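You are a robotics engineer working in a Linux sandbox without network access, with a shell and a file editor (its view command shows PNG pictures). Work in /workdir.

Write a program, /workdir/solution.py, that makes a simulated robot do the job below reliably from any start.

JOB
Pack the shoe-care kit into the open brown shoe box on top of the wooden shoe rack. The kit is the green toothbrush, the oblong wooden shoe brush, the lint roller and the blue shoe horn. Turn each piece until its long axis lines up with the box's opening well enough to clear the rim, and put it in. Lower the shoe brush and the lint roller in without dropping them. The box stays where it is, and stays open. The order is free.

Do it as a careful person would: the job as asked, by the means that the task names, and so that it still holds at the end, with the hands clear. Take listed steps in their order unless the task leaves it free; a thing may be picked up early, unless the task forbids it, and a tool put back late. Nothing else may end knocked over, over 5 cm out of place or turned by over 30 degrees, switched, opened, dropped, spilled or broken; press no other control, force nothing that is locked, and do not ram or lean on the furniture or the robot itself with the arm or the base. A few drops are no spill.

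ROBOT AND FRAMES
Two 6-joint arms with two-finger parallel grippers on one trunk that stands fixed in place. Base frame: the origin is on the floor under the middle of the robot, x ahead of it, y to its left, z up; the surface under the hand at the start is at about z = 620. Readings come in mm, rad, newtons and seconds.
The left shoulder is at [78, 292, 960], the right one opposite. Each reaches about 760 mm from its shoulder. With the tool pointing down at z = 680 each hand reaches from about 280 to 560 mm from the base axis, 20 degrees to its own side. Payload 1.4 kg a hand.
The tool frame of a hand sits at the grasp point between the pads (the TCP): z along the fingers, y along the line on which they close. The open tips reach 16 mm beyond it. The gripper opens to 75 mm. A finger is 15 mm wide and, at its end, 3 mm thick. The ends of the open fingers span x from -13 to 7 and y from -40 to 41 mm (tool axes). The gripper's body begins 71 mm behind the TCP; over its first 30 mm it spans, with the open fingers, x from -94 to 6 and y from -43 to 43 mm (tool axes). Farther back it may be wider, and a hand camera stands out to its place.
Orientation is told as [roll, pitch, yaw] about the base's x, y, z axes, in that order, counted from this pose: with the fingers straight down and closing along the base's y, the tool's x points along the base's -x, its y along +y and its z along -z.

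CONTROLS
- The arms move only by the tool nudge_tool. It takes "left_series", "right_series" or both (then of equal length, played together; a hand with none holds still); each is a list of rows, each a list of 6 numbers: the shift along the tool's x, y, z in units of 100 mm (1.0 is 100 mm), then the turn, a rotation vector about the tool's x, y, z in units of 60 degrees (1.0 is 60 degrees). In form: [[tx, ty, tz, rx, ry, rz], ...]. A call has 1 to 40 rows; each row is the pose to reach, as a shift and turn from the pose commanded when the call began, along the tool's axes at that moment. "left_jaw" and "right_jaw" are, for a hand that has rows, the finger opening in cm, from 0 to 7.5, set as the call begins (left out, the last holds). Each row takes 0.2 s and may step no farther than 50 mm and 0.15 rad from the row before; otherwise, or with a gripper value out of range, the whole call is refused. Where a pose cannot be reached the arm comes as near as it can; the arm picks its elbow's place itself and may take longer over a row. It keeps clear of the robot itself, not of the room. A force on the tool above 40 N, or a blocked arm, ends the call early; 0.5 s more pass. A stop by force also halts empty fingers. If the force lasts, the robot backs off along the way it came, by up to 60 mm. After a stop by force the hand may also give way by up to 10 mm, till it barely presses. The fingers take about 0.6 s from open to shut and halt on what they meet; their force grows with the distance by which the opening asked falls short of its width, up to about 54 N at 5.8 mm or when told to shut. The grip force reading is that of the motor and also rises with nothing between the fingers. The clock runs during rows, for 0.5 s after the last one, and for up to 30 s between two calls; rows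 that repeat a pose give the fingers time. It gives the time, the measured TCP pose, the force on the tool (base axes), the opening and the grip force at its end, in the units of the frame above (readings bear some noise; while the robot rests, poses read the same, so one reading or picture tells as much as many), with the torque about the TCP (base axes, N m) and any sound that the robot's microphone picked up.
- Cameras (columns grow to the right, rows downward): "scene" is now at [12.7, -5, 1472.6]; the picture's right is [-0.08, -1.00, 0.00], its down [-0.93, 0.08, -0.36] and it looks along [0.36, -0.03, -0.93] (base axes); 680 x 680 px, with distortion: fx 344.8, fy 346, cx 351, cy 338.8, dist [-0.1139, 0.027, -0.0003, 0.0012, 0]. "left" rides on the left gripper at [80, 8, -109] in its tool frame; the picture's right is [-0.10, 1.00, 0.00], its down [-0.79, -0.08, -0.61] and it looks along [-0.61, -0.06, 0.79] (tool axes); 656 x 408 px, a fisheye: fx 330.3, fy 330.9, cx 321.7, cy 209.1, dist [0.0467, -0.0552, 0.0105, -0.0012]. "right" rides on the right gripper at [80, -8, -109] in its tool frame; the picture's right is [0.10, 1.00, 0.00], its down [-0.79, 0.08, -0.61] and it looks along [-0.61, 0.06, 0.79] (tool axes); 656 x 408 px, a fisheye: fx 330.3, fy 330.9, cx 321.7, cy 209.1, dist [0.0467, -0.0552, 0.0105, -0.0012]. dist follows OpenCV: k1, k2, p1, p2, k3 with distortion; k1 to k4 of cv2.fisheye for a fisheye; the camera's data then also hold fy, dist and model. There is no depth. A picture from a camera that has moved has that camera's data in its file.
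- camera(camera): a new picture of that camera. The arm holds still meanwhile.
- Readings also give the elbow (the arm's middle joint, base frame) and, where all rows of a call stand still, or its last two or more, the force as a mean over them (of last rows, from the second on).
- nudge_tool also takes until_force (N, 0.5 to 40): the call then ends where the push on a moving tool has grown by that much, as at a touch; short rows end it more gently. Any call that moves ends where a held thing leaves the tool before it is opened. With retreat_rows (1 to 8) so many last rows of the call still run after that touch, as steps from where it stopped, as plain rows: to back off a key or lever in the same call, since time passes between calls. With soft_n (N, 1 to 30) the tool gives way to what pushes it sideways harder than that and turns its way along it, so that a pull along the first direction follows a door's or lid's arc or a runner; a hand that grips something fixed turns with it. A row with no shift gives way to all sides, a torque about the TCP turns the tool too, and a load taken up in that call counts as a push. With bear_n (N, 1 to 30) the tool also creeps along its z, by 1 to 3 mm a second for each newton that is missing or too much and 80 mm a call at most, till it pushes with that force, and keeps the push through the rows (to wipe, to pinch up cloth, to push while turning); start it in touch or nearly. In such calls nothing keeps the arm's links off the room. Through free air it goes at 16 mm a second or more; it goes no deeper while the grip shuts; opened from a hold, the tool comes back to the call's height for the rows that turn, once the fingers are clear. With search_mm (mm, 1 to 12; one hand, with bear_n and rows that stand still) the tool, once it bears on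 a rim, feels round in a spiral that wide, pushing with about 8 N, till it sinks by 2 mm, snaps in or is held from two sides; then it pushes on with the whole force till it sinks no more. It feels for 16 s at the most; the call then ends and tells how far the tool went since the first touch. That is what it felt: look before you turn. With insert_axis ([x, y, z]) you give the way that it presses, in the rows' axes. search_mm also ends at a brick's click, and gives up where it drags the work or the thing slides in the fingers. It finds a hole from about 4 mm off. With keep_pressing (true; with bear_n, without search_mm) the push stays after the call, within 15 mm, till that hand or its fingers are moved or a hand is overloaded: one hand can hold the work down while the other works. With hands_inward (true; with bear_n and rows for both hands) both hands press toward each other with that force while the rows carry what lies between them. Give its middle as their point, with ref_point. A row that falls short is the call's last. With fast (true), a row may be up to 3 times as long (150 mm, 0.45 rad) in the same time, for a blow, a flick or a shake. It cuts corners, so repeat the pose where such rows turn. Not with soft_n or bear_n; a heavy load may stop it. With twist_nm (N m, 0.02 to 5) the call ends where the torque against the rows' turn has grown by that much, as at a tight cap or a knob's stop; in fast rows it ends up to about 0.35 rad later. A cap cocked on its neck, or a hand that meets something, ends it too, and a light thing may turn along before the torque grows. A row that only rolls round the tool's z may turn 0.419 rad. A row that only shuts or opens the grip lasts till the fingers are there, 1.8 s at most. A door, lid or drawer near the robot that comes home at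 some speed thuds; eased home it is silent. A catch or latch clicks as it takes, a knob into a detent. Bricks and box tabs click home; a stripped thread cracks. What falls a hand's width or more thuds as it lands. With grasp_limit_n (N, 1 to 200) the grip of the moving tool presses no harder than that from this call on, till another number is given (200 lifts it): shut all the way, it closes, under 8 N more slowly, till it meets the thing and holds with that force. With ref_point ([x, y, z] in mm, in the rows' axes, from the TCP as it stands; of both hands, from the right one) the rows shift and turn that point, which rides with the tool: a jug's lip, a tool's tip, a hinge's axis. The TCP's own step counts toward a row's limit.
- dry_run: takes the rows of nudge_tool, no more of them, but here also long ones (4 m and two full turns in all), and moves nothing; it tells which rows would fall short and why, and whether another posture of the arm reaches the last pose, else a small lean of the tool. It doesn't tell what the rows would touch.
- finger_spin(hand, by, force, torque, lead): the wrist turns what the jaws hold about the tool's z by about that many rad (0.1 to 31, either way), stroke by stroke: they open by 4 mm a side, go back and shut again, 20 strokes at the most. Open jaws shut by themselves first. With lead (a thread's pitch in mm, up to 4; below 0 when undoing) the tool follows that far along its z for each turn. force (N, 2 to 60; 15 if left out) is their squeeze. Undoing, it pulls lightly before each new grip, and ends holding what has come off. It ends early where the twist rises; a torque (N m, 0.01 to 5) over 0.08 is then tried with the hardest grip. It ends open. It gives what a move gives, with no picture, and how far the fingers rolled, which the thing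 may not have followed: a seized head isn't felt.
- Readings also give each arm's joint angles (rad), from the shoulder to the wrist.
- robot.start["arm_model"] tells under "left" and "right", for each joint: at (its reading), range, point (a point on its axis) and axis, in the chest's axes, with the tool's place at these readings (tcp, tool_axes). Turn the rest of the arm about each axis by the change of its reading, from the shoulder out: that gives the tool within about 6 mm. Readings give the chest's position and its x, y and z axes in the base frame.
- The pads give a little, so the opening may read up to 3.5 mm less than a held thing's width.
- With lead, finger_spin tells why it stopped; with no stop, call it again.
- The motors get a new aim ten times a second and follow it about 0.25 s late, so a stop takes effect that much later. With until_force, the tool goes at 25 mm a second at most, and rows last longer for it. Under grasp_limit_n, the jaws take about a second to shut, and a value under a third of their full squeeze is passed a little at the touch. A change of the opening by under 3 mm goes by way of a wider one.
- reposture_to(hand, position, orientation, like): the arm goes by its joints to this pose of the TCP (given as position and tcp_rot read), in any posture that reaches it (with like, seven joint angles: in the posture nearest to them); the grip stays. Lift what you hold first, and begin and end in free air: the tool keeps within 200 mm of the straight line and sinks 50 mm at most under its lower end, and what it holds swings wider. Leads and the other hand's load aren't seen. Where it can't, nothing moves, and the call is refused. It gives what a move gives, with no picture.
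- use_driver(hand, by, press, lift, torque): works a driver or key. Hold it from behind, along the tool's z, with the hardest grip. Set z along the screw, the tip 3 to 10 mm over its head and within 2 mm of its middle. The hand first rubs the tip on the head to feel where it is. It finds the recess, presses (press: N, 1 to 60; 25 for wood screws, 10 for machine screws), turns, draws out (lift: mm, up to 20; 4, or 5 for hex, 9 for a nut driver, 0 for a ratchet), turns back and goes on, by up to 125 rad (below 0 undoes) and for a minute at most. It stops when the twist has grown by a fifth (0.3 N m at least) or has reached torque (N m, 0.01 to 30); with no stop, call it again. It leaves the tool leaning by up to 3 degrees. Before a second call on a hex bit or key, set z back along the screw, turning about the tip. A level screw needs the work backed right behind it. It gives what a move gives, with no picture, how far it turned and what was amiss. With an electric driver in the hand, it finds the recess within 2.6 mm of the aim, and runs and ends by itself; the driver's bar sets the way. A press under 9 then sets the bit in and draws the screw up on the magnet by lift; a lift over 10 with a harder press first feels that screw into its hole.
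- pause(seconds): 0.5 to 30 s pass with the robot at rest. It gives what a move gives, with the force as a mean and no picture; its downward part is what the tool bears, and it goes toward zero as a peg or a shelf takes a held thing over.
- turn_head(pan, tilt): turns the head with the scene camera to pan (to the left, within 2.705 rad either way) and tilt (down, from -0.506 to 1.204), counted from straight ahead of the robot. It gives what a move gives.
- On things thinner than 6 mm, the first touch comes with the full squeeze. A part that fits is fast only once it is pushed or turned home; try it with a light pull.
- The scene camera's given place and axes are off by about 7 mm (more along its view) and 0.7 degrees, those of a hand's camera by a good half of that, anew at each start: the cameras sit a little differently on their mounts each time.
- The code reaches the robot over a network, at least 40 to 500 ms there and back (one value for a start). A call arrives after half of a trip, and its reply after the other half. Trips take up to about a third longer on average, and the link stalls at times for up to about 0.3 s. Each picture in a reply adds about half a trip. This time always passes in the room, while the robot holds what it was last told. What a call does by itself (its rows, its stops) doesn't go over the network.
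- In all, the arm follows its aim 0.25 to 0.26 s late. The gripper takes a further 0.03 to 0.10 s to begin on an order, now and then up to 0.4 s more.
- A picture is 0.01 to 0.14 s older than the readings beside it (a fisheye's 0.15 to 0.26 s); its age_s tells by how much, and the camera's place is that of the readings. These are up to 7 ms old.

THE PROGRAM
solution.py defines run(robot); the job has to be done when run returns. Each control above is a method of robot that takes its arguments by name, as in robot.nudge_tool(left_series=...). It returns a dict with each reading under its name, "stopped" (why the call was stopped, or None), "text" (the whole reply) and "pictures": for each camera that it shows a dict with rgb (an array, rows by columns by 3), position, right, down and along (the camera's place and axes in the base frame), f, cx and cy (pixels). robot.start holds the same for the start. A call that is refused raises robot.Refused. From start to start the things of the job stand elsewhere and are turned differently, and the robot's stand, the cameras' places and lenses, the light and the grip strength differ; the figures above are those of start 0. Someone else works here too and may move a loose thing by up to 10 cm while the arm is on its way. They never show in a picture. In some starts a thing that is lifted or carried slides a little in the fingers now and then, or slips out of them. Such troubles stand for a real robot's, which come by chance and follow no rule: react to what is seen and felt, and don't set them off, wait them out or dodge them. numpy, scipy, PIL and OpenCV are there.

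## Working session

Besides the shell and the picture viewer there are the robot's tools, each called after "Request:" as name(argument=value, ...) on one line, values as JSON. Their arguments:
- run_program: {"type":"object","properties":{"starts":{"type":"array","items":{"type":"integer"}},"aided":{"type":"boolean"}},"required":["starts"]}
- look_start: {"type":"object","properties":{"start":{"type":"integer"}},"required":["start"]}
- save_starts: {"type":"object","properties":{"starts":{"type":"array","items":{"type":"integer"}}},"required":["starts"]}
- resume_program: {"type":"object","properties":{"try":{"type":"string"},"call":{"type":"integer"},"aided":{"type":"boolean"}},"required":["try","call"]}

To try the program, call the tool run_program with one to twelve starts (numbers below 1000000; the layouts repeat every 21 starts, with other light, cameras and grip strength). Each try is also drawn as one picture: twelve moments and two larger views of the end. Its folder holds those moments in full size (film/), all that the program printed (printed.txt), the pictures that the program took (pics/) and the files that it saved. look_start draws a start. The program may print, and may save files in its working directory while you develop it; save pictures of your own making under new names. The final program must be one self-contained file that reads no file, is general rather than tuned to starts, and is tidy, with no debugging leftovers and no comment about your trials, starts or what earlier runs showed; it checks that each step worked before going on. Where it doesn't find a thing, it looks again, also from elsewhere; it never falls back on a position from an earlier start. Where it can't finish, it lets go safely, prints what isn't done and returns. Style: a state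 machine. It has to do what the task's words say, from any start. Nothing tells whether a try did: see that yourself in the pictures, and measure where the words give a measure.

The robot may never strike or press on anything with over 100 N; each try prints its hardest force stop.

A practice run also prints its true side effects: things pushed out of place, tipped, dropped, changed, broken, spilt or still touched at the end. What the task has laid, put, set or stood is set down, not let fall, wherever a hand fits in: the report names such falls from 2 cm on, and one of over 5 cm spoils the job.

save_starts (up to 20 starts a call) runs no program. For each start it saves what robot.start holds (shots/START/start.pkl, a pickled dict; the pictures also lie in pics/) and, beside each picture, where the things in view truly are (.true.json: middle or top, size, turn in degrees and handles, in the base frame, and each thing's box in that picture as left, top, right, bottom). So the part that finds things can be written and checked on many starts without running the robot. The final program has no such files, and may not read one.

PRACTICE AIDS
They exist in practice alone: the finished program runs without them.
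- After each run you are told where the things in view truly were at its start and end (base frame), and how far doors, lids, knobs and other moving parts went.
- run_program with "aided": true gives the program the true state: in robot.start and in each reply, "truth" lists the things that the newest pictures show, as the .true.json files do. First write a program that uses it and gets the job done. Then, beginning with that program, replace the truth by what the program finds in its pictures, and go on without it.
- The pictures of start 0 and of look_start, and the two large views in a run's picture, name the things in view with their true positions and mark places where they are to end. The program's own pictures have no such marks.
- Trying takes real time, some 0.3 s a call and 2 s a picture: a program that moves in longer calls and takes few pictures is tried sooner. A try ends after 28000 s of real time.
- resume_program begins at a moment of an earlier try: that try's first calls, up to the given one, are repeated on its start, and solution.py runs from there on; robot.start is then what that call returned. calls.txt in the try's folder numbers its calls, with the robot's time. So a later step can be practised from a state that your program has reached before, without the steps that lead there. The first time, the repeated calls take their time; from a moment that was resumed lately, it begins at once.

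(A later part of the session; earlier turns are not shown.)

```bash
cd /workdir/dev; cat p3.py
```

```text
# ----------------------------------------------------------------------------------------- scene

@dataclass(eq=False)
class Piece:
    """A piece of the kit: how it may be gripped, and what is known of it."""
    shape: Shape
    bulk: list                              # balls that fill it, each as x and radius
    grips: tuple                            # first, best and last x at which to grip it
    widths: list                            # its width there, each as x and width
    roll_limit: float                       # how far the hand may lean across it
    tip_height: float                       # of the fingertips over the surface, 0 for a flat piece
    lies: tuple = (0,)                      # quarter turns about its length in which it may lie
    pose: np.ndarray = None
    packed: bool = False
    tries: int = 0

    def __post_init__(self):
        stations, radii = np.array(self.bulk, float).T
        self.centres, self.radii = np.outer(stations, [1, 0, 0]), radii
        self.name, self.tall = self.shape.name, self.tip_height > 0

    def width(self, stations):
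        return np.interp(stations, *np.array(self.widths).T)


def kit():
    """The pieces in the order of packing: the flat ones first, since the others may rest on them."""
    return [
        Piece(HORN, [(-74, 23), (-52, 24), (-28, 22), (-4, 19), (20, 17), (42, 14), (64, 12), (85, 10)],
              (-65, -30, 30), [(-60, 49), (-30, 45), (0, 38), (40, 29)], 16 * DEG, 0),
        Piece(TOOTHBRUSH, [(x, 7) for x in range(-88, 89, 16)],
              (-65, -30, 15), [(-35, 14.5), (0, 11), (50, 7)], 20 * DEG, 0),
        Piece(ROLLER, [(-96, 12), (-72, 13), (-48, 12), (-24, 11), (0, 14), (30, 26), (59, 26), (88, 26)],
              (-85, -45, -25), [(-75, 27), (-50, 25), (-25, 22)], 45 * DEG, 11),
        Piece(BRUSH, [(x, 25) for x in (-57, -34, -11, 11, 34, 57)],
              (-35, 0, 35), [(0, 50)], 16 * DEG, 16, (0, 1, 2, 3))]


def beyond(frame, half, points):
    """How far points lie outside a level rectangle; negative inside it."""
    gaps = np.abs(local(frame, points)[..., :2]) - half
    return np.linalg.norm(np.maximum(gaps, 0), axis=-1) + np.minimum(gaps.max(axis=-1), 0)


class Scene:
    """Where the rack, the box and the pieces are, kept up to date from the pictures."""

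    def __init__(self):
        self.rack = self.box = None
        self.pieces = kit()

    def find_box(self, view):
        view.box = None
        guesses = likely_poses(view, BOX, np.eye(4), TOP, (self.rack, RACK_HALF - 50), 6,
                               np.arange(0, 180, 5) * DEG)
        seen = best_of(sighting(view, BOX, guess, flat_play(8, 3 * DEG)) for guess in guesses)
        if seen.score > 0.52:
            self.box = seen.pose
        view.box = self.box
        return self.box is seen.pose

    def head_view(self, picture):
        """The scene camera's picture, set against the rack and the box; None if they aren't found."""
        view = View(picture, camera_pose(picture))
        ahead = pose_of([450, 0, TOP])
        wood = view.wood_tone(ahead)
        if wood is None:
            return None
        view.set_cues(wood)
        if self.rack is None:
            guesses = likely_poses(view, RACK, np.eye(4), TOP, (ahead, [150, 150]), 3,
                                   np.arange(-6, 7, 3) * DEG)
            seen = best_of(sighting(view, RACK, guess, flat_play(15, 2 * DEG), True) for guess in guesses)
            self.rack = seen.pose
            if seen.score < 0.4 or not self.find_box(view):
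                self.rack = None
                return None
            rack_play = flat_play(15, 0.7 * DEG)
        else:
            rack_play = flat_play(0, 0)
            fit(view, [(RACK, self.rack, rack_play)], HEAD_SWAY, view.pose[:3, 3], wide=True)
            if not self.find_box(view):
                return None
        view.set_cues(view.wood_tone(self.rack))
        bodies = [(RACK, self.rack, rack_play), (BOX, self.box, flat_play(10, 2 * DEG))]
        (self.rack, self.box), _, _ = fit(view, bodies, HEAD_SWAY, view.pose[:3, 3])
        view.box = self.box
        return view

    def hand_view(self, arm, held=None):
        """A new picture of the arm's camera, set against the rack and the box, which calibrates the arm.

        With held, a piece and its pose in the tool frame, that piece is left out of the fit.
        The view's `sure` tells whether the rack and the box showed where they should.
        """
        view = masked_view(arm.picture(), arm.mount, arm.opening)
        view.pose, view.box = arm.pose @ arm.mount, self.box
        first = arm.wood is None
        wood = view.wood_tone(self.rack) if first else arm.wood
        if wood is None:
            return view
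        view.set_cues(wood)
        clear = view.without(held[0].shape.placed(arm.pose @ held[1]), 10) if held else copy.copy(view)
        sway, start, pivot = arm.sway(), view.pose, arm.pose[:3, 3]
        rack = (RACK, self.rack, flat_play(0, 0))

        def borne_out(shape, pose):
            score, shown = support(clear, shape, pose)
            return score > 0.42 or (shown < 0.15 and not first)

        for wide in (first, True, True):
            clear.pose, clear.box = start, self.box
            (_, box), found, covariance = fit(clear, [rack, (BOX, self.box, flat_play(2, 0.5 * DEG))],
                                              sway, pivot, wide)
            if borne_out(BOX, box):
                view.sure = borne_out(RACK, self.rack) or support(clear, BOX, box)[1] > 0.5
                break
            if wide:
                clear.pose = start
                fit(clear, [rack], sway, pivot, first)
                if not self.find_box(clear):
                    break
        if view.sure:
            arm.learn(sway, found, covariance)
            view.pose = arm.pose @ arm.mount
            view.box = self.box = box
            if first:
                arm.wood = view.wood_tone(self.rack)
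        return view

    def in_box(self, piece, pose):
        return beyond(self.box, BOX_HALF, carry(pose, piece.centres)).max() < 0

    def plausible(self, piece, pose):
        """Whether the piece could lie so: on the rack, and not through a wall of the box."""
        gaps = beyond(self.box, BOX_HALF, carry(pose, piece.centres))
        return ((gaps.min() > 0 or gaps.max() < 0) and (np.abs(gaps) - piece.radii).min() > -9
                and beyond(self.rack, RACK_HALF, pose[:3, 3]) < 15)

    def uncluttered(self, view, piece):
        """The view without the box and the other pieces, whose edges could pass for this one's."""
        others = [other for other in self.pieces if other is not piece and other.pose is not None]
        return view.without(sum((other.shape.placed(other.pose) for other in others), BOX.placed(self.box)), 1)

    def track(self, view, piece):
        """Whether the piece shows about where it is thought to be; its pose is then updated."""
        if not view.cues:
            return False
        inside = self.in_box(piece, piece.pose)
        view = view if inside else self.uncluttered(view, piece)
        twists = play([7, 7, 5 * inside], [0, 0, 4 * DEG])
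        best = sighting(view, piece.shape, piece.pose, twists, wide=True)
        best.score += 0.04
        for slide in (-80, -60, -40, -20, 20, 40, 60, 80):
            seen = sighting(view, piece.shape, best.pose @ pose_of([slide, 0, 0]), twists)
            if seen.score > best.score and seen.shown > 0.7 * best.shown and self.plausible(piece, seen.pose):
                best = seen
        if best.score > LIKELY and self.plausible(piece, best.pose):
            piece.pose = best.pose
        return piece.pose is best.pose

    def search(self, view, piece, inside=False):
        """The best sighting of the piece anywhere on the rack, or else in the box."""
        best = Sighting()
        if not view.cues:
            return best
        view = view if inside else self.uncluttered(view, piece)
        surface, region = (FLOOR + 4, (self.box, BOX_HALF - 10)) if inside else (TOP, (self.rack, RACK_HALF))
        twists = play([7, 7, 5 * inside], [0, 0, 4 * DEG])
        for quarters in piece.lies:
            guesses = likely_poses(view, piece.shape, pose_of(turn=[quarters * np.pi / 2, 0, 0]),
                                   surface, region, 14)
            for guess in guesses:
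                seen = sighting(view, piece.shape, guess, twists)
                seen.score -= 0.06 * bool(quarters)
                if self.plausible(piece, seen.pose) and self.in_box(piece, seen.pose) == inside:
                    best = best_of([best, seen])
            if best.score > 0.75:
                break
        return best

    def held_pose(self, view, piece, tool, held):
        """The pose in the tool frame at which the picture shows the held piece; None if it doesn't."""
        if not view.cues:
            return None
        twists = play([10, 1.5, 4], [0, 6 * DEG, 1.5 * DEG], tool[:3, :3])
        best = Sighting()
        for slide in (0, -20, 20):
            seen = sighting(view, piece.shape, tool @ pose_of([slide, 0, 0]) @ held, twists, wide=True)
            if seen.score > best.score + 0.05:
                best = seen
        return np.linalg.inv(tool) @ best.pose if best.score > LIKELY else None
```

```bash
cd /workdir/dev; cat p4.py
```

```text
# -------------------------------------------------------------------------------------- planning

FINGER_LEVELS = [(15, 3, (-4, 6)), (2, 5, (-14, 6)), (-13, 7, (-24, 5)), (-26, 12, (-48, -22, 2)),
                 (-39, 18, (-68, -34, 0)), (-56, 27, (-88, -60, -32, -4))]     # z, thickness, x
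FINGER_BALLS = np.array([[x, side * thickness / 2, z, thickness / 2]
                         for z, thickness, xs in FINGER_LEVELS for x in xs for side in (-1, 1)])
BODY_BALLS = np.array([[x, y, -83, 16] for x in (-86, -60, -33, -7) for y in (-32, 32)]
                      + [[-84, 0, -103, 14], [-44, 0, -120, 33], [-44, 0, -155, 35], [20, 0, -135, 16],
                         [55, 0, -135, 16]], float)
CAMERA_BALLS = np.array([[86, 0, -117, 23], [86, 16, -117, 23]], float)
SAFE_HEIGHT = RIM + 55                      # of an empty hand that passes over the box
STANDOFF = 45.0                             # the hand closes in on a grip from so far back
SLACK, WITHDRAWAL = 14.0, 16.0              # to let go, it opens so much and draws back so far


def finger_balls(poses, opening):
    """Centres and radii of balls that cover the fingers, for each tool pose."""
    spread = np.multiply.outer(np.asarray(opening) / 2, np.sign(FINGER_BALLS[:, :3]) * [0, 1, 0])
    return carry(poses, FINGER_BALLS[:, :3] + spread), FINGER_BALLS[:, 3]


def hand_balls(arm, poses, opening):
    """For each tool pose, the reach left to spare and balls that cover the hand and the wrist motor."""
    spare, points, axes = arm.solve(poses)
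    wrist, axis, across = points[:, 4, None], axes[:, 4, None], axes[:, 3, None]
    angles = np.arange(8)[:, None] * np.pi / 4
    motor = wrist + 101 * axis + 36 * (np.cos(angles) * across + np.sin(angles) * np.cross(axis, across))
    body = np.vstack([BODY_BALLS, CAMERA_BALLS * [1, arm.side, 1, 1]])
    centres, radii = finger_balls(poses, opening)
    return spare, (np.concatenate([centres, carry(poses, body[:, :3]), motor], axis=1),
                   np.r_[radii, body[:, 3], np.zeros(8)])


def piece_balls(piece, poses):
    return carry(poses, piece.centres), piece.radii


def room_gap(scene, balls):
    """The gap to the wall behind the rack, to what stands beside the rack, and to the robot's front."""
    centres, radii = balls
    x, y, z = np.moveaxis(local(scene.rack, centres), -1, 0)
    beside = np.maximum(RACK_HALF[1] + 150 - np.abs(y), z - 200)
    return (np.minimum.reduce([RACK_HALF[0] + 10 - x, beside, centres[..., 0] - 140]) - radii).min(axis=-1)


def box_gap(scene, balls, inside=False):
    """The gap to the box, for balls that are to stay outside it, or else within its opening."""
    centres, radii = balls
    level = -beyond(scene.box, BOX_HALF - CARD, centres) if inside else beyond(scene.box, BOX_HALF, centres)
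    height = centres[..., 2] - RIM
    gaps = np.hypot(np.maximum(level, 0), np.maximum(height, 0)) + np.minimum(np.maximum(level, height), 0)
    return (gaps - radii).min(axis=-1)


def gap_between(balls, others, dimensions=3):
    """The gap to a set of fixed balls, in space or as seen from above."""
    mine, theirs = balls[0][..., :dimensions], others[0][:, :dimensions]
    squares = (mine ** 2).sum(axis=-1)[..., None] - 2 * mine @ theirs.T + (theirs ** 2).sum(axis=-1)
    return (np.sqrt(np.abs(squares)) - balls[1][:, None] - others[1]).min(axis=(-1, -2))


def strain(value, good, bad):
    """0 for a good value, 1 for the worst that will do, and more beyond that."""
    return np.maximum((good - value) / (good - bad), 0)


def total(strains):
    return sum(each ** 2 + 10 * np.maximum(each - 1, 0) for each in strains)


def minimise(cost, low, high, start=None):
    """The cheapest parameters within these bounds that an evolving swarm finds, or those near a start."""
    draws = np.random.default_rng(0)
    trials = draws.uniform(low, high, (1500, len(low))) if start is None else start[None]
    for spread in (0.2, 0.14, 0.1, 0.07, 0.05, 0.03, 0.02, 0.01)[0 if start is None else 4:]:
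        best = trials[np.argsort(cost(trials))[:20]]
        changes = draws.standard_normal((400, len(low))) * (draws.random((400, len(low))) < 0.5)
        children = best[draws.integers(len(best), size=400)] + spread * (high - low) * changes
        trials = np.vstack([best, np.clip(children, low, high)])
    return trials[cost(trials).argmin()]


def leaning(spin, roll, pitch):
    """Tool poses at the origin that are spun about the vertical, then leant across and along."""
    outer = np.multiply.outer
    return (pose_of(turn=outer(spin, UP)) @ pose_of(turn=outer(roll, [1, 0, 0]))
            @ pose_of(turn=outer(pitch, [0, 1, 0])) @ FINGERS_DOWN)


class Plan:
    """How one arm grips a piece and where it lays it in the box.

    A grip is the x along the piece, the hand's roll and pitch, and the room beside each finger. A
    spot is the piece's x and y in the box, its turn from the box's length, the hand's roll and the
    piece's slope. With a lane of 1 or -1, the piece keeps to that half of the box.
    """

    SPOT_RANGE = np.array([70, 75, 30 * DEG, 42 * DEG, 9 * DEG])

    def __init__(self, scene, arm, piece, lane, flip, end):
        self.scene, self.arm, self.piece = scene, arm, piece
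        self.lane, self.flip, self.end = lane, flip, end
        self.grip = self.spot = self.held = None
        self.cost = self.strain = np.inf

    def grip_poses(self, grips):
        """The tool poses of these grips, their openings, and the piece's poses in the tool frame."""
        piece = self.piece
        station, roll, pitch, room = grips.T
        width = piece.width(station)
        centre = carry(piece.pose, np.outer(station, [1, 0, 0]))
        centre[:, 2] = TOP + (piece.tip_height + 14 if piece.tall else 5)

        def tool(roll):
            poses = shifted(leaning(heading(piece.pose) + self.flip * np.pi, roll, pitch), centre)
            if piece.tall:
                return drawn_back(poses, 2)
            tips = (width / 2 + 2) * np.abs(np.sin(roll)) + 5 * np.abs(np.sin(pitch))
            return drawn_back(poses, 16 - ((5 - tips) / -poses[:, 2, 2])[:, None])

        return tool(roll), np.minimum(width + 2 * room, 75), np.linalg.inv(tool(0 * roll)) @ piece.pose

    def grip_strains(self, grips):
        scene, piece = self.scene, self.piece
        station, roll, pitch, room = grips.T
        poses, opening, held = self.grip_poses(grips)
        strains = [strain(room, 12, 4), np.abs(roll) / piece.roll_limit, np.abs(pitch) / (45 * DEG),
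                   np.abs(station - piece.grips[1]) / 80]
        near = drawn_back(poses, STANDOFF)
        spares, rooms, boxes = [], [], []
        for each in (poses, near, raised(near, SAFE_HEIGHT)):
            spare, balls = hand_balls(self.arm, each, opening)
            spares.append(spare)
            rooms.append(room_gap(scene, balls))
            boxes.append(box_gap(scene, balls))
        strains += [strain(np.min(spares, axis=0), 40, 8), strain(np.min(rooms, axis=0), 30, 6),
                    strain(np.min(boxes, axis=0), 22, 3)]
        for other in scene.pieces:
            if other is not piece and other.pose is not None and not other.packed:
                centres, radii = piece_balls(other, other.pose)
                if np.linalg.norm(centres - piece.pose[:3, 3], axis=1).min() < 200:
                    gaps = [gap_between(finger_balls(drawn_back(poses, back), opening), (centres, radii))
                            for back in (0, STANDOFF / 2)]
                    strains.append(strain(np.min(gaps, axis=0), 10, -4))
        thick = piece.radii > piece.width(piece.grips[1]) / 2 + 8
        if thick.any():
            head = carry(piece.pose, piece.centres[thick]), piece.radii[thick]
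            strains.append(strain(gap_between(finger_balls(poses, piece.width(station)), head), 14, 2))
        return strains, held, piece.width(station)

    def spot_poses(self, spots, held):
        """The tool's poses and the piece's when it is set down at these spots."""
        along, across, turn, roll, slope = spots.T
        level = np.arctan(held[..., 2, 0] / held[..., 0, 0])
        poses = leaning(heading(self.scene.box) + self.end * np.pi + turn, roll, level + slope)
        lying = poses @ held
        lowest = np.minimum((lying[:, 2, :3] @ self.piece.shape.points.T).min(axis=1) + lying[:, 2, 3],
                            16 * poses[:, 2, 2] - self.piece.width(self.piece.grips[1]) / 2 * np.abs(poses[:, 2, 1]))
        shift = carry(self.scene.box, np.stack([along, across, 0 * along], axis=1)) - lying[:, :3, 3]
        shift[:, 2] = FLOOR - lowest
        return shifted(poses, shift), shifted(lying, shift)

    def spot_strains(self, spots, held, width):
        scene, piece = self.scene, self.piece
        poses, lying = self.spot_poses(spots, held)
        body = piece_balls(piece, lying)
        fall = lying[:, 2, 3] - FLOOR + piece.shape.points[:, 2].min()
        strains = [strain(box_gap(scene, body, inside=True), 24, 6), strain(fall, 3, 16),
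                   np.abs(spots[:, 4]) / (12 * DEG), np.abs(spots[:, 3]) / (70 * DEG)]
        if len(piece.lies) > 1:
            strains.append(np.abs(lying[:, 2, 1:3]).min(axis=1) / np.sin(32 * DEG))
        spares, rooms, boxes = [], [], []
        for each in (poses, drawn_back(poses, WITHDRAWAL), shifted(poses, (RIM + 40 - FLOOR) * UP)):
            spare, balls = hand_balls(self.arm, each, width + SLACK)
            spares.append(spare)
            rooms.append(room_gap(scene, balls))
            boxes.append(box_gap(scene, balls, inside=True))
        strains += [strain(np.min(spares, axis=0), 40, 8), strain(np.min(rooms, axis=0), 30, 6),
                    strain(np.min(boxes, axis=0), 20, 4)]
        across = local(scene.box, body[0])[..., 1]
        if self.lane:
            strains.append(strain((self.lane * across - piece.radii).min(axis=1), 8, -16))
        if not piece.tall:
            strains.append(0.45 * ramp(np.abs(across).mean(axis=1), 70, 0))
        for other in scene.pieces:
            if other.packed and other is not piece:
                theirs = piece_balls(other, other.pose)
                gap = gap_between(body, theirs, 2)
                if other.tall:
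                    strains += [strain(gap, 12, -3),
                                strain(gap_between(finger_balls(poses, width + SLACK), theirs), 6, -4)]
                else:
                    strains.append(0.6 * ramp(gap, 6, -45))
        return strains

    def optimise(self):
        """Settle grip and spot together, or only the spot once the piece is held. Returns the plan."""
        if self.held is not None:
            def strains(spots):
                return self.spot_strains(spots, self.held, self.arm.opening)
            found = self.spot = minimise(lambda trials: total(strains(trials)),
                                         -self.SPOT_RANGE, self.SPOT_RANGE, self.spot)
        else:
            def strains(trials):
                first, held, width = self.grip_strains(trials[:, :4])
                return first + self.spot_strains(trials[:, 4:], held, width)
            lean = np.array([1.3 * self.piece.roll_limit, 40 * DEG])
            found = minimise(lambda trials: total(strains(trials)),
                             np.r_[self.piece.grips[0], -lean, 4, -self.SPOT_RANGE],
                             np.r_[self.piece.grips[2], lean, 13, self.SPOT_RANGE],
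                             None if self.grip is None else np.r_[self.grip, self.spot])
            self.grip, self.spot = found[:4], found[4:]
        result = strains(found[None])
        self.cost, self.strain = total(result)[0], np.max(result)
        return self

    @property
    def grip_pose(self):
        return self.grip_poses(self.grip[None])[0][0]

    @property
    def grip_opening(self):
        return self.grip_poses(self.grip[None])[1][0]

    @property
    def spot_pose(self):
        return self.spot_poses(self.spot[None], self.held)[0][0]


def cheapest(plans):
    return min(plans, key=lambda plan: plan.cost)


def plan_in_lane(scene, arms, piece, lane):
    """The best plan of the arm on the piece's side, or of either arm if that one is hard put to it."""
    plans = []
    for arm in sorted(arms, key=lambda arm: -arm.side * piece.pose[1, 3]):
        plans += [Plan(scene, arm, piece, lane, flip, end).optimise() for flip in (0, 1) for end in (0, 1)]
        if cheapest(plans).strain < 0.9:
            break
    return cheapest(plans)


def plan_for(scene, arms, piece):
    """The best plan for the piece. The first tall piece leaves the second the lane that suits both."""
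    rivals = [other for other in scene.pieces if other.tall and not other.packed and other is not piece]
    if not (piece.tall and rivals):
        return plan_in_lane(scene, arms, piece, 0)

    def joint_cost(plan):
        return plan.cost + sum(plan_in_lane(scene, arms, rival, -plan.lane).cost
                               for rival in rivals if rival.pose is not None)

    return min((plan_in_lane(scene, arms, piece, lane) for lane in (-1, 1)), key=joint_cost)


def way_strains(scene, arm, way, held=None):
    """The strains along a way outside the box, for the hand and the (piece, pose) that it holds."""
    spare, balls = hand_balls(arm, way, arm.opening)
    strains = [strain(spare, 12, -12)]
    for each in [balls] + ([piece_balls(held[0], way @ held[1])] if held else []):
        strains += [strain(room_gap(scene, each), 35, 2), strain(box_gap(scene, each), 25, 2)]
    return strains


def route(scene, arm, goal, held=None):
    """Poses that lead to the goal clear of the room and the box: straight, or drawn in and up."""
    start = arm.pose
    options = [(0.0, [goal])]
    for back, up in itertools.product((0, 35, 70, 120), (0, 40)):
        vias = [shifted(pose, [-back, 0, up]) for pose in (start, goal)]
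        middle = tool_pose((stance_of(vias[0]) + stance_of(vias[1])) / 2)
        options += [((back + up) / 600, [middle, goal]), ((back + up) / 400, vias + [goal])]

    def cost(option):
        costs = total(way_strains(scene, arm, way_through([start] + option[1], 12.0), held))
        return option[0] + costs.max() + costs.mean()

    return min(options, key=cost)[1]
```

```bash
cd /workdir/dev; cat p5.py; cat wrap.py; cat build.sh; cat vw.py; cat util.py
```

```text
# --------------------------------------------------------------------------------- state machine

class State(enum.Enum):
    SURVEY = enum.auto()        # find the rack, the box and the pieces; calibrate the hands
    CHOOSE = enum.auto()        # choose the next piece and plan for it
    SEARCH = enum.auto()        # look everywhere for a piece whose place isn't known
    APPROACH = enum.auto()      # go over the piece and look
    DESCEND = enum.auto()       # bring the open fingers round it
    GRIP = enum.auto()
    LIFT = enum.auto()
    CARRY = enum.auto()         # turn it along the box, over its spot
    LOWER = enum.auto()         # lower it till it touches
    RELEASE = enum.auto()
    CONFIRM = enum.auto()       # see that it lies in the box
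    PUT_BACK = enum.auto()      # set a held piece down where it came from
    BACK_OFF = enum.auto()      # open the hand and take it up out of the way
    INSPECT = enum.auto()       # take the hands away and look the job over
    DONE = enum.auto()


HEAD_POSES = [(0.0, 1.1), (0.0, 1.2), (0.25, 1.05), (-0.25, 1.05)]     # pan and tilt
MOST_TRIES = 8                              # for each piece


def displacement(piece, before, after):
    return np.linalg.norm(carry(after, piece.centres) - carry(before, piece.centres), axis=1).max()


class Packer:
    """The job's states. Each is a method that does its step, checks it and names the next state."""

    def __init__(self, robot):
        self.robot, self.scene = robot, Scene()
        self.arms = [Arm(robot, "left"), Arm(robot, "right")]
        self.piece = self.plan = self.origin = None
        self.lowerings = 0

    def run(self):
        state = State.SURVEY
        while state is not State.DONE:
            state = getattr(self, state.name.lower())()
        left_out = [piece.name for piece in self.scene.pieces if not piece.packed]
        print("Not packed: " + ", ".join(left_out) + "." if left_out else "The kit is packed.")

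    # ---- moves and looks that several states share

    @property
    def arm(self):
        return self.plan.arm

    @property
    def load(self):
        return None if self.plan.held is None else (self.piece, self.plan.held)

    def travel(self, arm, goal, load=None):
        for other in self.arms:
            if other is not arm:
                self.park(other)
        return arm.move(*route(self.scene, arm, goal, load), step=22.0 if load else 32.0)

    def park(self, arm):
        if not arm.parked:
            goal = tool_pose([280, arm.side * 410, 960, 0, 0, 0])
            way = [goal] if self.scene.rack is None else route(self.scene, arm, goal)
            arm.parked = arm.move(*way, step=40.0) or arm.move(goal)

    def head_views(self):
        for arm in self.arms:
            self.park(arm)
        for pan, tilt in HEAD_POSES:
            self.robot.turn_head(pan=pan, tilt=tilt)
            view = self.scene.head_view(self.robot.camera(camera="scene")["pictures"]["scene"])
            if view is not None:
                yield view

    def side_views(self, arm):
        """Views of the arm's half of the rack, from one lookout after another."""
        x, y, _ = self.scene.rack[:3, 3]
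        for back, out, height, spin in [(125, 230, 950, 0), (60, 260, 890, -1.2), (90, 200, 900, 0.4)]:
            if self.travel(arm, tool_pose([x - back, y + arm.side * out, height, 0, 0, arm.side * spin])):
                view = self.scene.hand_view(arm)
                if view.sure:
                    yield view

    def box_views(self, arm):
        """Views into the box, from one lookout after another."""
        x, y, _ = self.scene.box[:3, 3]
        for spin in (0.0, -1.3):
            stance = [min(x - 20, 410), y + arm.side * 30, 850, -arm.side * 0.1, -0.1, arm.side * spin]
            if self.travel(arm, tool_pose(stance)):
                yield self.scene.hand_view(arm)

    def still_there(self):
        """Look whether the piece lies where the plan has it, and follow it if it is a little off."""
        before, view = self.piece.pose, self.scene.hand_view(self.arm)
        if not self.scene.track(view, self.piece):
            seen = self.scene.search(view, self.piece)
            self.piece.pose = seen.pose if seen.score > CERTAIN else None
            return False
        return displacement(self.piece, before, self.piece.pose) < 20

    def holding(self):
        return self.arm.opening > 0.45 * self.piece.width(self.plan.grip[0])

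    def look_at_load(self):
        """Look where the box is and how the piece sits in the fingers, which it may slide in."""
        view = self.scene.hand_view(self.arm, self.load)
        held = self.scene.held_pose(view, self.piece, self.arm.pose, self.plan.held)
        if held is not None:
            self.plan.held = held

    def over(self, pose):
        """The tool pose raised until the held piece is well over the rim."""
        lowest = carry(pose @ self.plan.held, self.piece.shape.points)[:, 2].min()
        return shifted(pose, max(RIM + 40 - lowest, 0) * UP)

    def lost_hold(self):
        print(f"The {self.piece.name} has slipped out of the fingers.")
        self.piece.pose = self.plan.held = None
        return State.BACK_OFF

    def let_go(self, surface):
        """Open the fingers round the piece, which rests on this surface, and take the hand away."""
        arm = self.arm
        arm.ease_off()
        self.piece.pose = self.piece.shape.lying(arm.pose @ self.plan.held, surface)
        self.plan.held = None
        arm.set_jaw(arm.opening + SLACK)
        arm.move(drawn_back(arm.pose, WITHDRAWAL), step=8.0)
        return arm.move(raised(arm.pose, SAFE_HEIGHT + 10), step=20.0)

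    # ---- the states

    def survey(self):
        scene = self.scene
        view = next(self.head_views(), None)
        if view is None:
            print("The shoe rack and the box aren't to be seen.")
            return State.DONE
        for piece in scene.pieces:
            seen = scene.search(view, piece)
            piece.pose = seen.pose if seen.score > LIKELY else None
        for arm in self.arms:
            arm.fit_mount()
            view = next(self.side_views(arm), None)
            if view is None:
                continue
            arm.fit_mount()
            for piece in scene.pieces:
                if piece.pose is not None and arm.side * (piece.pose - scene.box)[1, 3] > 0:
                    if not scene.track(view, piece):
                        piece.pose = None
        return State.CHOOSE

    def choose(self):
        arms = [arm for arm in self.arms if arm.wood is not None]
        waiting = [piece for piece in self.scene.pieces if not piece.packed and piece.tries < MOST_TRIES]
        if not (arms and waiting):
            return State.INSPECT
        plans = []
        for self.piece in waiting:
            if self.piece.pose is None:
                return State.SEARCH
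        for piece in waiting:
            plans.append(plan_for(self.scene, arms, piece))
            if plans[-1].strain < 1:
                break
        self.plan = min(plans, key=lambda plan: plan.strain)
        self.piece = self.plan.piece
        if self.plan.strain > 1.5:
            print("There is no safe way to pack: " + ", ".join(piece.name for piece in waiting) + ".")
            return State.INSPECT
        self.piece.tries += 1
        return State.APPROACH

    def search(self):
        scene, piece = self.scene, self.piece
        arms = [arm for arm in self.arms if arm.wood is not None]
        arms.sort(key=lambda arm: arm.parked)
        views = [itertools.islice(self.head_views(), 1)]
        for arm in arms:
            views += [self.side_views(arm), self.box_views(arm)]
        best = Sighting()
        for view in itertools.chain(*views):
            inside = scene.search(view, piece, inside=True)
            inside.score -= 0.08
            best = best_of([best, scene.search(view, piece), inside])
            if best.score > CERTAIN:
                break
        piece.tries += 1
        if best.score > LIKELY:
            piece.pose, piece.packed = best.pose, scene.in_box(piece, best.pose)
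        else:
            print(f"The {piece.name} isn't to be found.")
            piece.tries = MOST_TRIES
        return State.CHOOSE

    def approach(self):
        arm, plan = self.arm, self.plan
        arm.set_jaw(75)
        if not self.travel(arm, raised(drawn_back(plan.grip_pose, STANDOFF), SAFE_HEIGHT)):
            return State.BACK_OFF
        limit = max(plan.strain, 1) + 0.2
        if not self.still_there() or plan.optimise().strain > limit:
            return State.CHOOSE
        return State.DESCEND

    def descend(self):
        arm, plan = self.arm, self.plan
        near = drawn_back(plan.grip_pose, STANDOFF)
        arm.set_jaw(plan.grip_opening)
        if not (arm.move(raised(near, SAFE_HEIGHT), within=5.0) and arm.move(near, until_force=GUARD)
                and self.still_there()):
            return State.BACK_OFF
        goal = plan.grip_pose
        if not (arm.move(drawn_back(goal, STANDOFF - 5), within=4.0)
                and arm.move(drawn_back(goal, 0 if self.piece.tall else 10), step=10.0, within=5.0,
                             until_force=GUARD)
                and self.still_there()):
            return State.BACK_OFF
        goal = plan.grip_pose
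        along, across, _ = np.abs(local(goal, arm.pose[:3, 3]))
        if across > plan.grip[3] + 3 or along > 20:
            return State.BACK_OFF
        if not self.piece.tall and arm.touch_down(goal) > 7:
            return State.BACK_OFF
        return State.GRIP

    def grip(self):
        arm, plan = self.arm, self.plan
        arm.set_jaw(0)
        width = self.piece.width(plan.grip[0])
        if not 0.6 * width < arm.opening < width + 9:
            return State.BACK_OFF
        slide = local(self.piece.pose, arm.pose[:3, 3])[0] - local(self.piece.pose, plan.grip_pose[:3, 3])[0]
        plan.held = plan.grip_poses(plan.grip[None])[2][0] @ pose_of([-slide, 0, 0])
        plan.spot, self.origin, self.lowerings = None, arm.pose, 0
        return State.LIFT

    def lift(self):
        arm, top = self.arm, self.over(self.origin)
        asides = [np.zeros(3)] + [20 * np.array([np.cos(a), np.sin(a), 0]) for a in np.arange(8) * np.pi / 4]

        def cost(aside):
            way = way_through([self.origin, shifted(top, aside)], 12.0)
            return total(way_strains(self.scene, arm, way, self.load)).mean() + 0.02 * aside.any()

        lifted = arm.move(shifted(top, min(asides, key=cost)), step=14.0)
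        if not self.holding():
            return self.lost_hold()
        if not lifted:
            return State.PUT_BACK
        self.look_at_load()
        return State.CARRY

    def carry(self):
        arm, plan = self.arm, self.plan
        self.lowerings += 1
        if self.lowerings > 4 or plan.optimise().strain > 1.5:
            return State.PUT_BACK
        arrived = self.travel(arm, self.over(plan.spot_pose), self.load)
        if not self.holding():
            return self.lost_hold()
        self.look_at_load()
        if arrived and plan.optimise().strain <= 1.5:
            return State.LOWER
        plan.spot = None
        return State.CARRY

    def lower(self):
        arm, plan = self.arm, self.plan
        down = (arm.move(self.over(plan.spot_pose), within=5.0)
                and arm.move(shifted(plan.spot_pose, 50 * UP), step=15.0, within=12.0, until_force=GUARD))
        if down and self.holding():
            self.look_at_load()
            down = (plan.optimise().strain <= 1.5
                    and arm.move(shifted(plan.spot_pose, 42 * UP), step=10.0, within=5.0, until_force=GUARD)
                    and arm.touch_down(plan.spot_pose) < 24)
        if not self.holding():
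            return self.lost_hold()
        if down:
            return State.RELEASE
        arm.move(self.over(arm.pose), step=14.0)
        if not self.holding():
            return self.lost_hold()
        self.look_at_load()
        return State.CARRY

    def release(self):
        return State.CONFIRM if self.let_go(FLOOR + 3) else State.BACK_OFF

    def confirm(self):
        scene, piece = self.scene, self.piece
        self.arm.set_jaw(75)
        view = scene.hand_view(self.arm)
        if not scene.track(view, piece):
            seen = scene.search(view, piece, inside=True)
            piece.pose = seen.pose if seen.score > CERTAIN else None
        piece.packed = piece.pose is not None and scene.in_box(piece, piece.pose)
        return State.CHOOSE

    def put_back(self):
        arm = self.arm
        if arm.pose[2, 3] > RIM:
            self.travel(arm, self.over(self.origin), self.load)
        arm.move(shifted(self.origin, 25 * UP), step=15.0, until_force=GUARD)
        arm.touch_down(self.origin)
        self.let_go(TOP)
        return State.CHOOSE

    def back_off(self):
        arm = self.arm
        if arm.pose[2, 3] < SAFE_HEIGHT - 15:
            arm.set_jaw(max(arm.opening, self.piece.width(self.plan.grip[0]) + SLACK))
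            arm.move(drawn_back(arm.pose, WITHDRAWAL), step=8.0)
            arm.move(raised(arm.pose, SAFE_HEIGHT + 10), step=20.0)
        arm.set_jaw(75)
        if self.piece.pose is not None:
            self.still_there()
        if self.piece.pose is not None:
            self.piece.packed = self.scene.in_box(self.piece, self.piece.pose)
        return State.CHOOSE

    def inspect(self):
        view = next(self.head_views(), None)
        for piece in self.scene.pieces:
            if view is not None and piece.packed:
                seen = self.scene.search(view, piece)
                if seen.score > CERTAIN + 0.06:
                    piece.pose, piece.packed = seen.pose, False
                    return State.CHOOSE
        return State.DONE


def run(robot):
    Packer(robot).run()


# ======================================================================= DEV ONLY
import pickle as _pk, traceback as _tb, time as _time, builtins as _b
np.set_printoptions(suppress=True, linewidth=200, precision=1)
_LOG=[]; _TXT=[]; _T={}; _P=[None]; _N=[0]; _VIEWS=[]; _NOW=[0]
def _say(*a, loud=False):
    line=' '.join(str(x) for x in a); _TXT.append('[%d t%.0f] '%(_N[0],_NOW[0])+line)
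    if loud: _b.print(line)
def print(*a): _say(*a,loud=True)
class _Proxy:
    def __init__(s,r):
        s._r=r; s.start=r.start; s.Refused=r.Refused; _LOG.append(('start',r.start))
    def __getattr__(s,n):
        f=getattr(s._r,n)
        def g(**k):
            r=f(**k); _N[0]+=1; _NOW[0]=r.get('t',_NOW[0])
            for t in r.get('truth',[]): _T[t['name']]=t
            _LOG.append(('cam' if n=='camera' else n,r))
            if r.get('stopped'): _say('   STOP',r['stopped'][:150],[r[h+'_wrist_force'] for h in('left','right')])
            return r
        return g
def _v(p): 
    s=stance_of(p); return np.r_[s[:3],np.degrees(s[3:])].round().astype(int)
def _pp(p): return None if p is None else np.r_[p[:3,3],np.degrees(heading(p))].round().astype(int)
def _tr(name):
    t=_T.get(name)
    return '' if t is None else 'truth %s %s tilt %s'%(t['centre'],t.get('yaw',0)+(90 if name=='shoe horn' else 0),t.get('tilt'))
def _wrap(cls,name,after):
    f=getattr(cls,name)
    def g(self,*a,**k):
        r=f(self,*a,**k); after(self,r,*a,**k); return r
    setattr(cls,name,g)
_wrap(Arm,'move',lambda s,r,*g,**k:_say('  move',s.name[0],len(g),_v(g[-1]),'ok' if r else 'FAIL','err',s.pose[:3,3]-g[-1][:3,3],'lag',s.lag[:3],'w',s.opening))
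_wrap(Arm,'touch_down',lambda s,r,g:_say('  touch',_v(g),'height %.1f'%r,'err',s.pose[:3,3]-g[:3,3],'press %.1f'%(s.reading[2,3]+s.lag[2]-s.command[2,3]),'w',s.opening))
_wrap(Arm,'set_jaw',lambda s,r,o:_say('  jaw %.0f ->'%o,s.opening))
_wrap(Arm,'learn',lambda s,r,sw,f,c:_say('  learn',(sw@f)[:3],np.degrees((sw@f)[3:])))
def _hv(s,v,arm,held=None):
    _VIEWS.append(dict(n=_N[0],pose=v.pose,rack=s.rack,box=s.box,wood=arm.wood,mount=arm.mount,opening=arm.opening,items={}))
    if v.cues: _say('  view',arm.name[0],'sure' if v.sure else 'UNSURE','rack %.2f/%.2f'%support(v,RACK,s.rack),'box %.2f/%.2f'%support(v,BOX,s.box),_pp(s.box),_tr('shoe box'))
_wrap(Scene,'hand_view',_hv)
def _sv(s,v,pic):
    if v is None: return _say('  head view FAILED')
    _VIEWS.append(dict(n=_N[0],pose=v.pose,rack=s.rack,box=s.box,wood=v.wood_tone(s.rack),items={}))
    _say('  head rack',_pp(s.rack),'%.2f'%support(v,RACK,s.rack)[0],'box',_pp(s.box),'%.2f'%support(v,BOX,s.box)[0],_tr('shoe box'))
_wrap(Scene,'head_view',_sv)
def _tk(s,r,v,p):
    _VIEWS[-1]['items'][p.name]=p.pose
    _say('  track',p.name,bool(r),_pp(p.pose),'%.2f/%.2f'%support(v,p.shape,p.pose),_tr(p.name))
_wrap(Scene,'track',_tk)
def _se(s,r,v,p,inside=False):
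    if r.pose is not None: _VIEWS[-1]['items'][p.name+'?'*(1+inside)]=r.pose
    _say('  search',p.name,'inside' if inside else '',_pp(r.pose),'%.2f/%.2f'%(r.score,r.shown),_tr(p.name))
_wrap(Scene,'search',_se)
def _hp(s,r,v,p,tool,held):
    q=held if r is None else r; _VIEWS[-1]['items'][p.name]=tool@q; d=twist_between(held,q)
    _say('  held',p.name,'NONE' if r is None else '','change',d[:3],np.degrees(d[3:]),'%.2f/%.2f'%support(v,p.shape,tool@q),_pp(tool@q),_tr(p.name))
_wrap(Scene,'held_pose',_hp)
def _pl(pl):
    g,sp=pl.grip,pl.spot
    return '%s %s lane %d strain %.2f grip %s spot %s'%(pl.piece.name,pl.arm.name[0],pl.lane,pl.strain,np.r_[g[0],np.degrees(g[1:3]),g[3]].round(),None if sp is None else np.r_[sp[:2],np.degrees(sp[2:])].round())
_SEQ=[]
def _state(name):
    f=getattr(Packer,name)
    def g(s):
        _say(name.upper(),_pl(s.plan) if name in('approach','descend','lower','release') else '')
        r=f(s); _SEQ.append((name[:4] if name!='approach' else '|'+s.piece.name[-5:])); return r
    setattr(Packer,name,g)
for _s in State:
    if _s is not State.DONE: _state(_s.name.lower())
_run=run
def run(robot):
    t0=_time.time()
    try: _run(_Proxy(robot))
    except Exception: print(_tb.format_exc()[-1500:])
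    print(' '.join(_SEQ).replace('desc grip lift carr lowe rele conf choo','OK'),'calls',_N[0],'t',_NOW[0],'real %.0f'%(_time.time()-t0))
    open('trace.txt','w').write('\n'.join(_TXT)+'\n')
    _pk.dump(_LOG,open('log.pkl','wb')); _pk.dump(_VIEWS,open('views.pkl','wb'))
#!/bin/sh
cd /workdir/dev; cat p1.py p2.py p3.py p4.py p5.py > sol.py
if [ "$1" = final ]; then cp sol.py ../solution.py; else cat sol.py wrap.py > ../solution.py; fi
python -c "import ast;ast.parse(open('/workdir/solution.py').read())"; wc -l ../solution.py
# usage: vw.py RUN n1 n2 ...  : overlays of the views taken at these call numbers (or 'all')
import sys; sys.path.insert(0,'/workdir/dev')
import sol as S; from util import *
run=glob.glob('/workdir/runs/'+sys.argv[1]+'*')[0]
log=pickle.load(open(run+'/log.pkl','rb')); V=pickle.load(open(run+'/views.pkl','rb'))
SH={s.name:s for s in(S.BOX,S.BRUSH,S.ROLLER,S.HORN,S.TOOTHBRUSH)}
def view(d):
    (h,p),=log[d['n']][1]['pictures'].items()
    v=S.masked_view(p,d['mount'],d['opening']) if h!='scene' else S.View(p,d['pose'])
    v.pose=d['pose']; v.box=d['box']
    if d['wood'] is not None: v.set_cues(d['wood'])
    return h,v
if __name__=='__main__':
  ims=[]
  for d in V:
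    if sys.argv[2]=='all' or str(d['n']) in sys.argv[2:]:
        h,v=view(d)
        im=draw(S,v,[(S.RACK,d['rack']),(S.BOX,d['box'])]+[(SH[k.strip('?')],p) for k,p in d['items'].items() if p is not None])
        if h=='scene': im=cv2.resize(im[170:430,130:550],(656,408),interpolation=cv2.INTER_CUBIC)
        cv2.putText(im,str(d['n']),(5,25),0,.8,(255,255,0),2); ims.append(im)
  sheet(ims,3 if len(ims)<=12 else 5,scale=1 if len(ims)<=12 else .6)
import pickle,glob,numpy as np,cv2
np.set_printoptions(suppress=True,linewidth=170,precision=2)
def draw(S,view,items,gain=None):
    im=view.picture['rgb']; im=np.clip(im*(gain or 105/im.mean()),0,255).astype(np.uint8).copy()
    im[view.free<.5]=im[view.free<.5]//2+np.uint8([40,0,40])
    for sh,pose in items:
        for u in S.outline(view,sh,pose).pixels: im[int(round(u[1])),int(round(u[0]))]=(0,255,0)
    return im
def sheet(ims,cols,path='/tmp/a.png',scale=1):
    h=max(i.shape[0] for i in ims);w=max(i.shape[1] for i in ims);rows=-(-len(ims)//cols); o=np.zeros((rows*h,cols*w,3),np.uint8)
    for k,i in enumerate(ims): o[k//cols*h:k//cols*h+i.shape[0],k%cols*w:k%cols*w+i.shape[1]]=i
    if scale!=1: o=cv2.resize(o,None,fx=scale,fy=scale,interpolation=cv2.INTER_AREA if scale<1 else cv2.INTER_CUBIC)
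    cv2.imwrite(path,o[...,::-1])
def read_pose(S,r,h):
    p=S.pose_of(r[h+'_position']); p[:3,:3]=S.Rotation.from_euler('xyz',r[h+'_tcp_rot']).as_matrix(); return p@S.FINGERS_DOWN
def true_pose(S,t):
    c=list(t['centre'])
    if t['name']=='shoe box': c[2]=620
    return S.pose_of(c,[0,0,np.radians(t['yaw']+(90 if t['name']=='shoe horn' else 0))])
def pics(path):
    log=pickle.load(open(path,'rb')); out=[]
    for tag,r in log:
        if tag=='cam':
            (h,p),=r['pictures'].items(); out.append((h,p,last))
        elif isinstance(r,dict) and 'left_position' in r: last=r
    return log[0][1],out
NAMES=('shoe box','shoe brush','lint roller','shoe horn','toothbrush')
def truths(S,path):
    T={}
    for tag,r in pickle.load(open(path,'rb')):
        for t in (r.get('truth',[]) if isinstance(r,dict) else []):
            if t['name'] in NAMES and t['name'] not in T: T[t['name']]=true_pose(S,t)
    return T
def perr(S,a,b,per=360):
    e=S.twist_between(b,a); return np.r_[e[:2],(np.degrees(e[5])+per/2)%per-per/2].round().astype(int)
```

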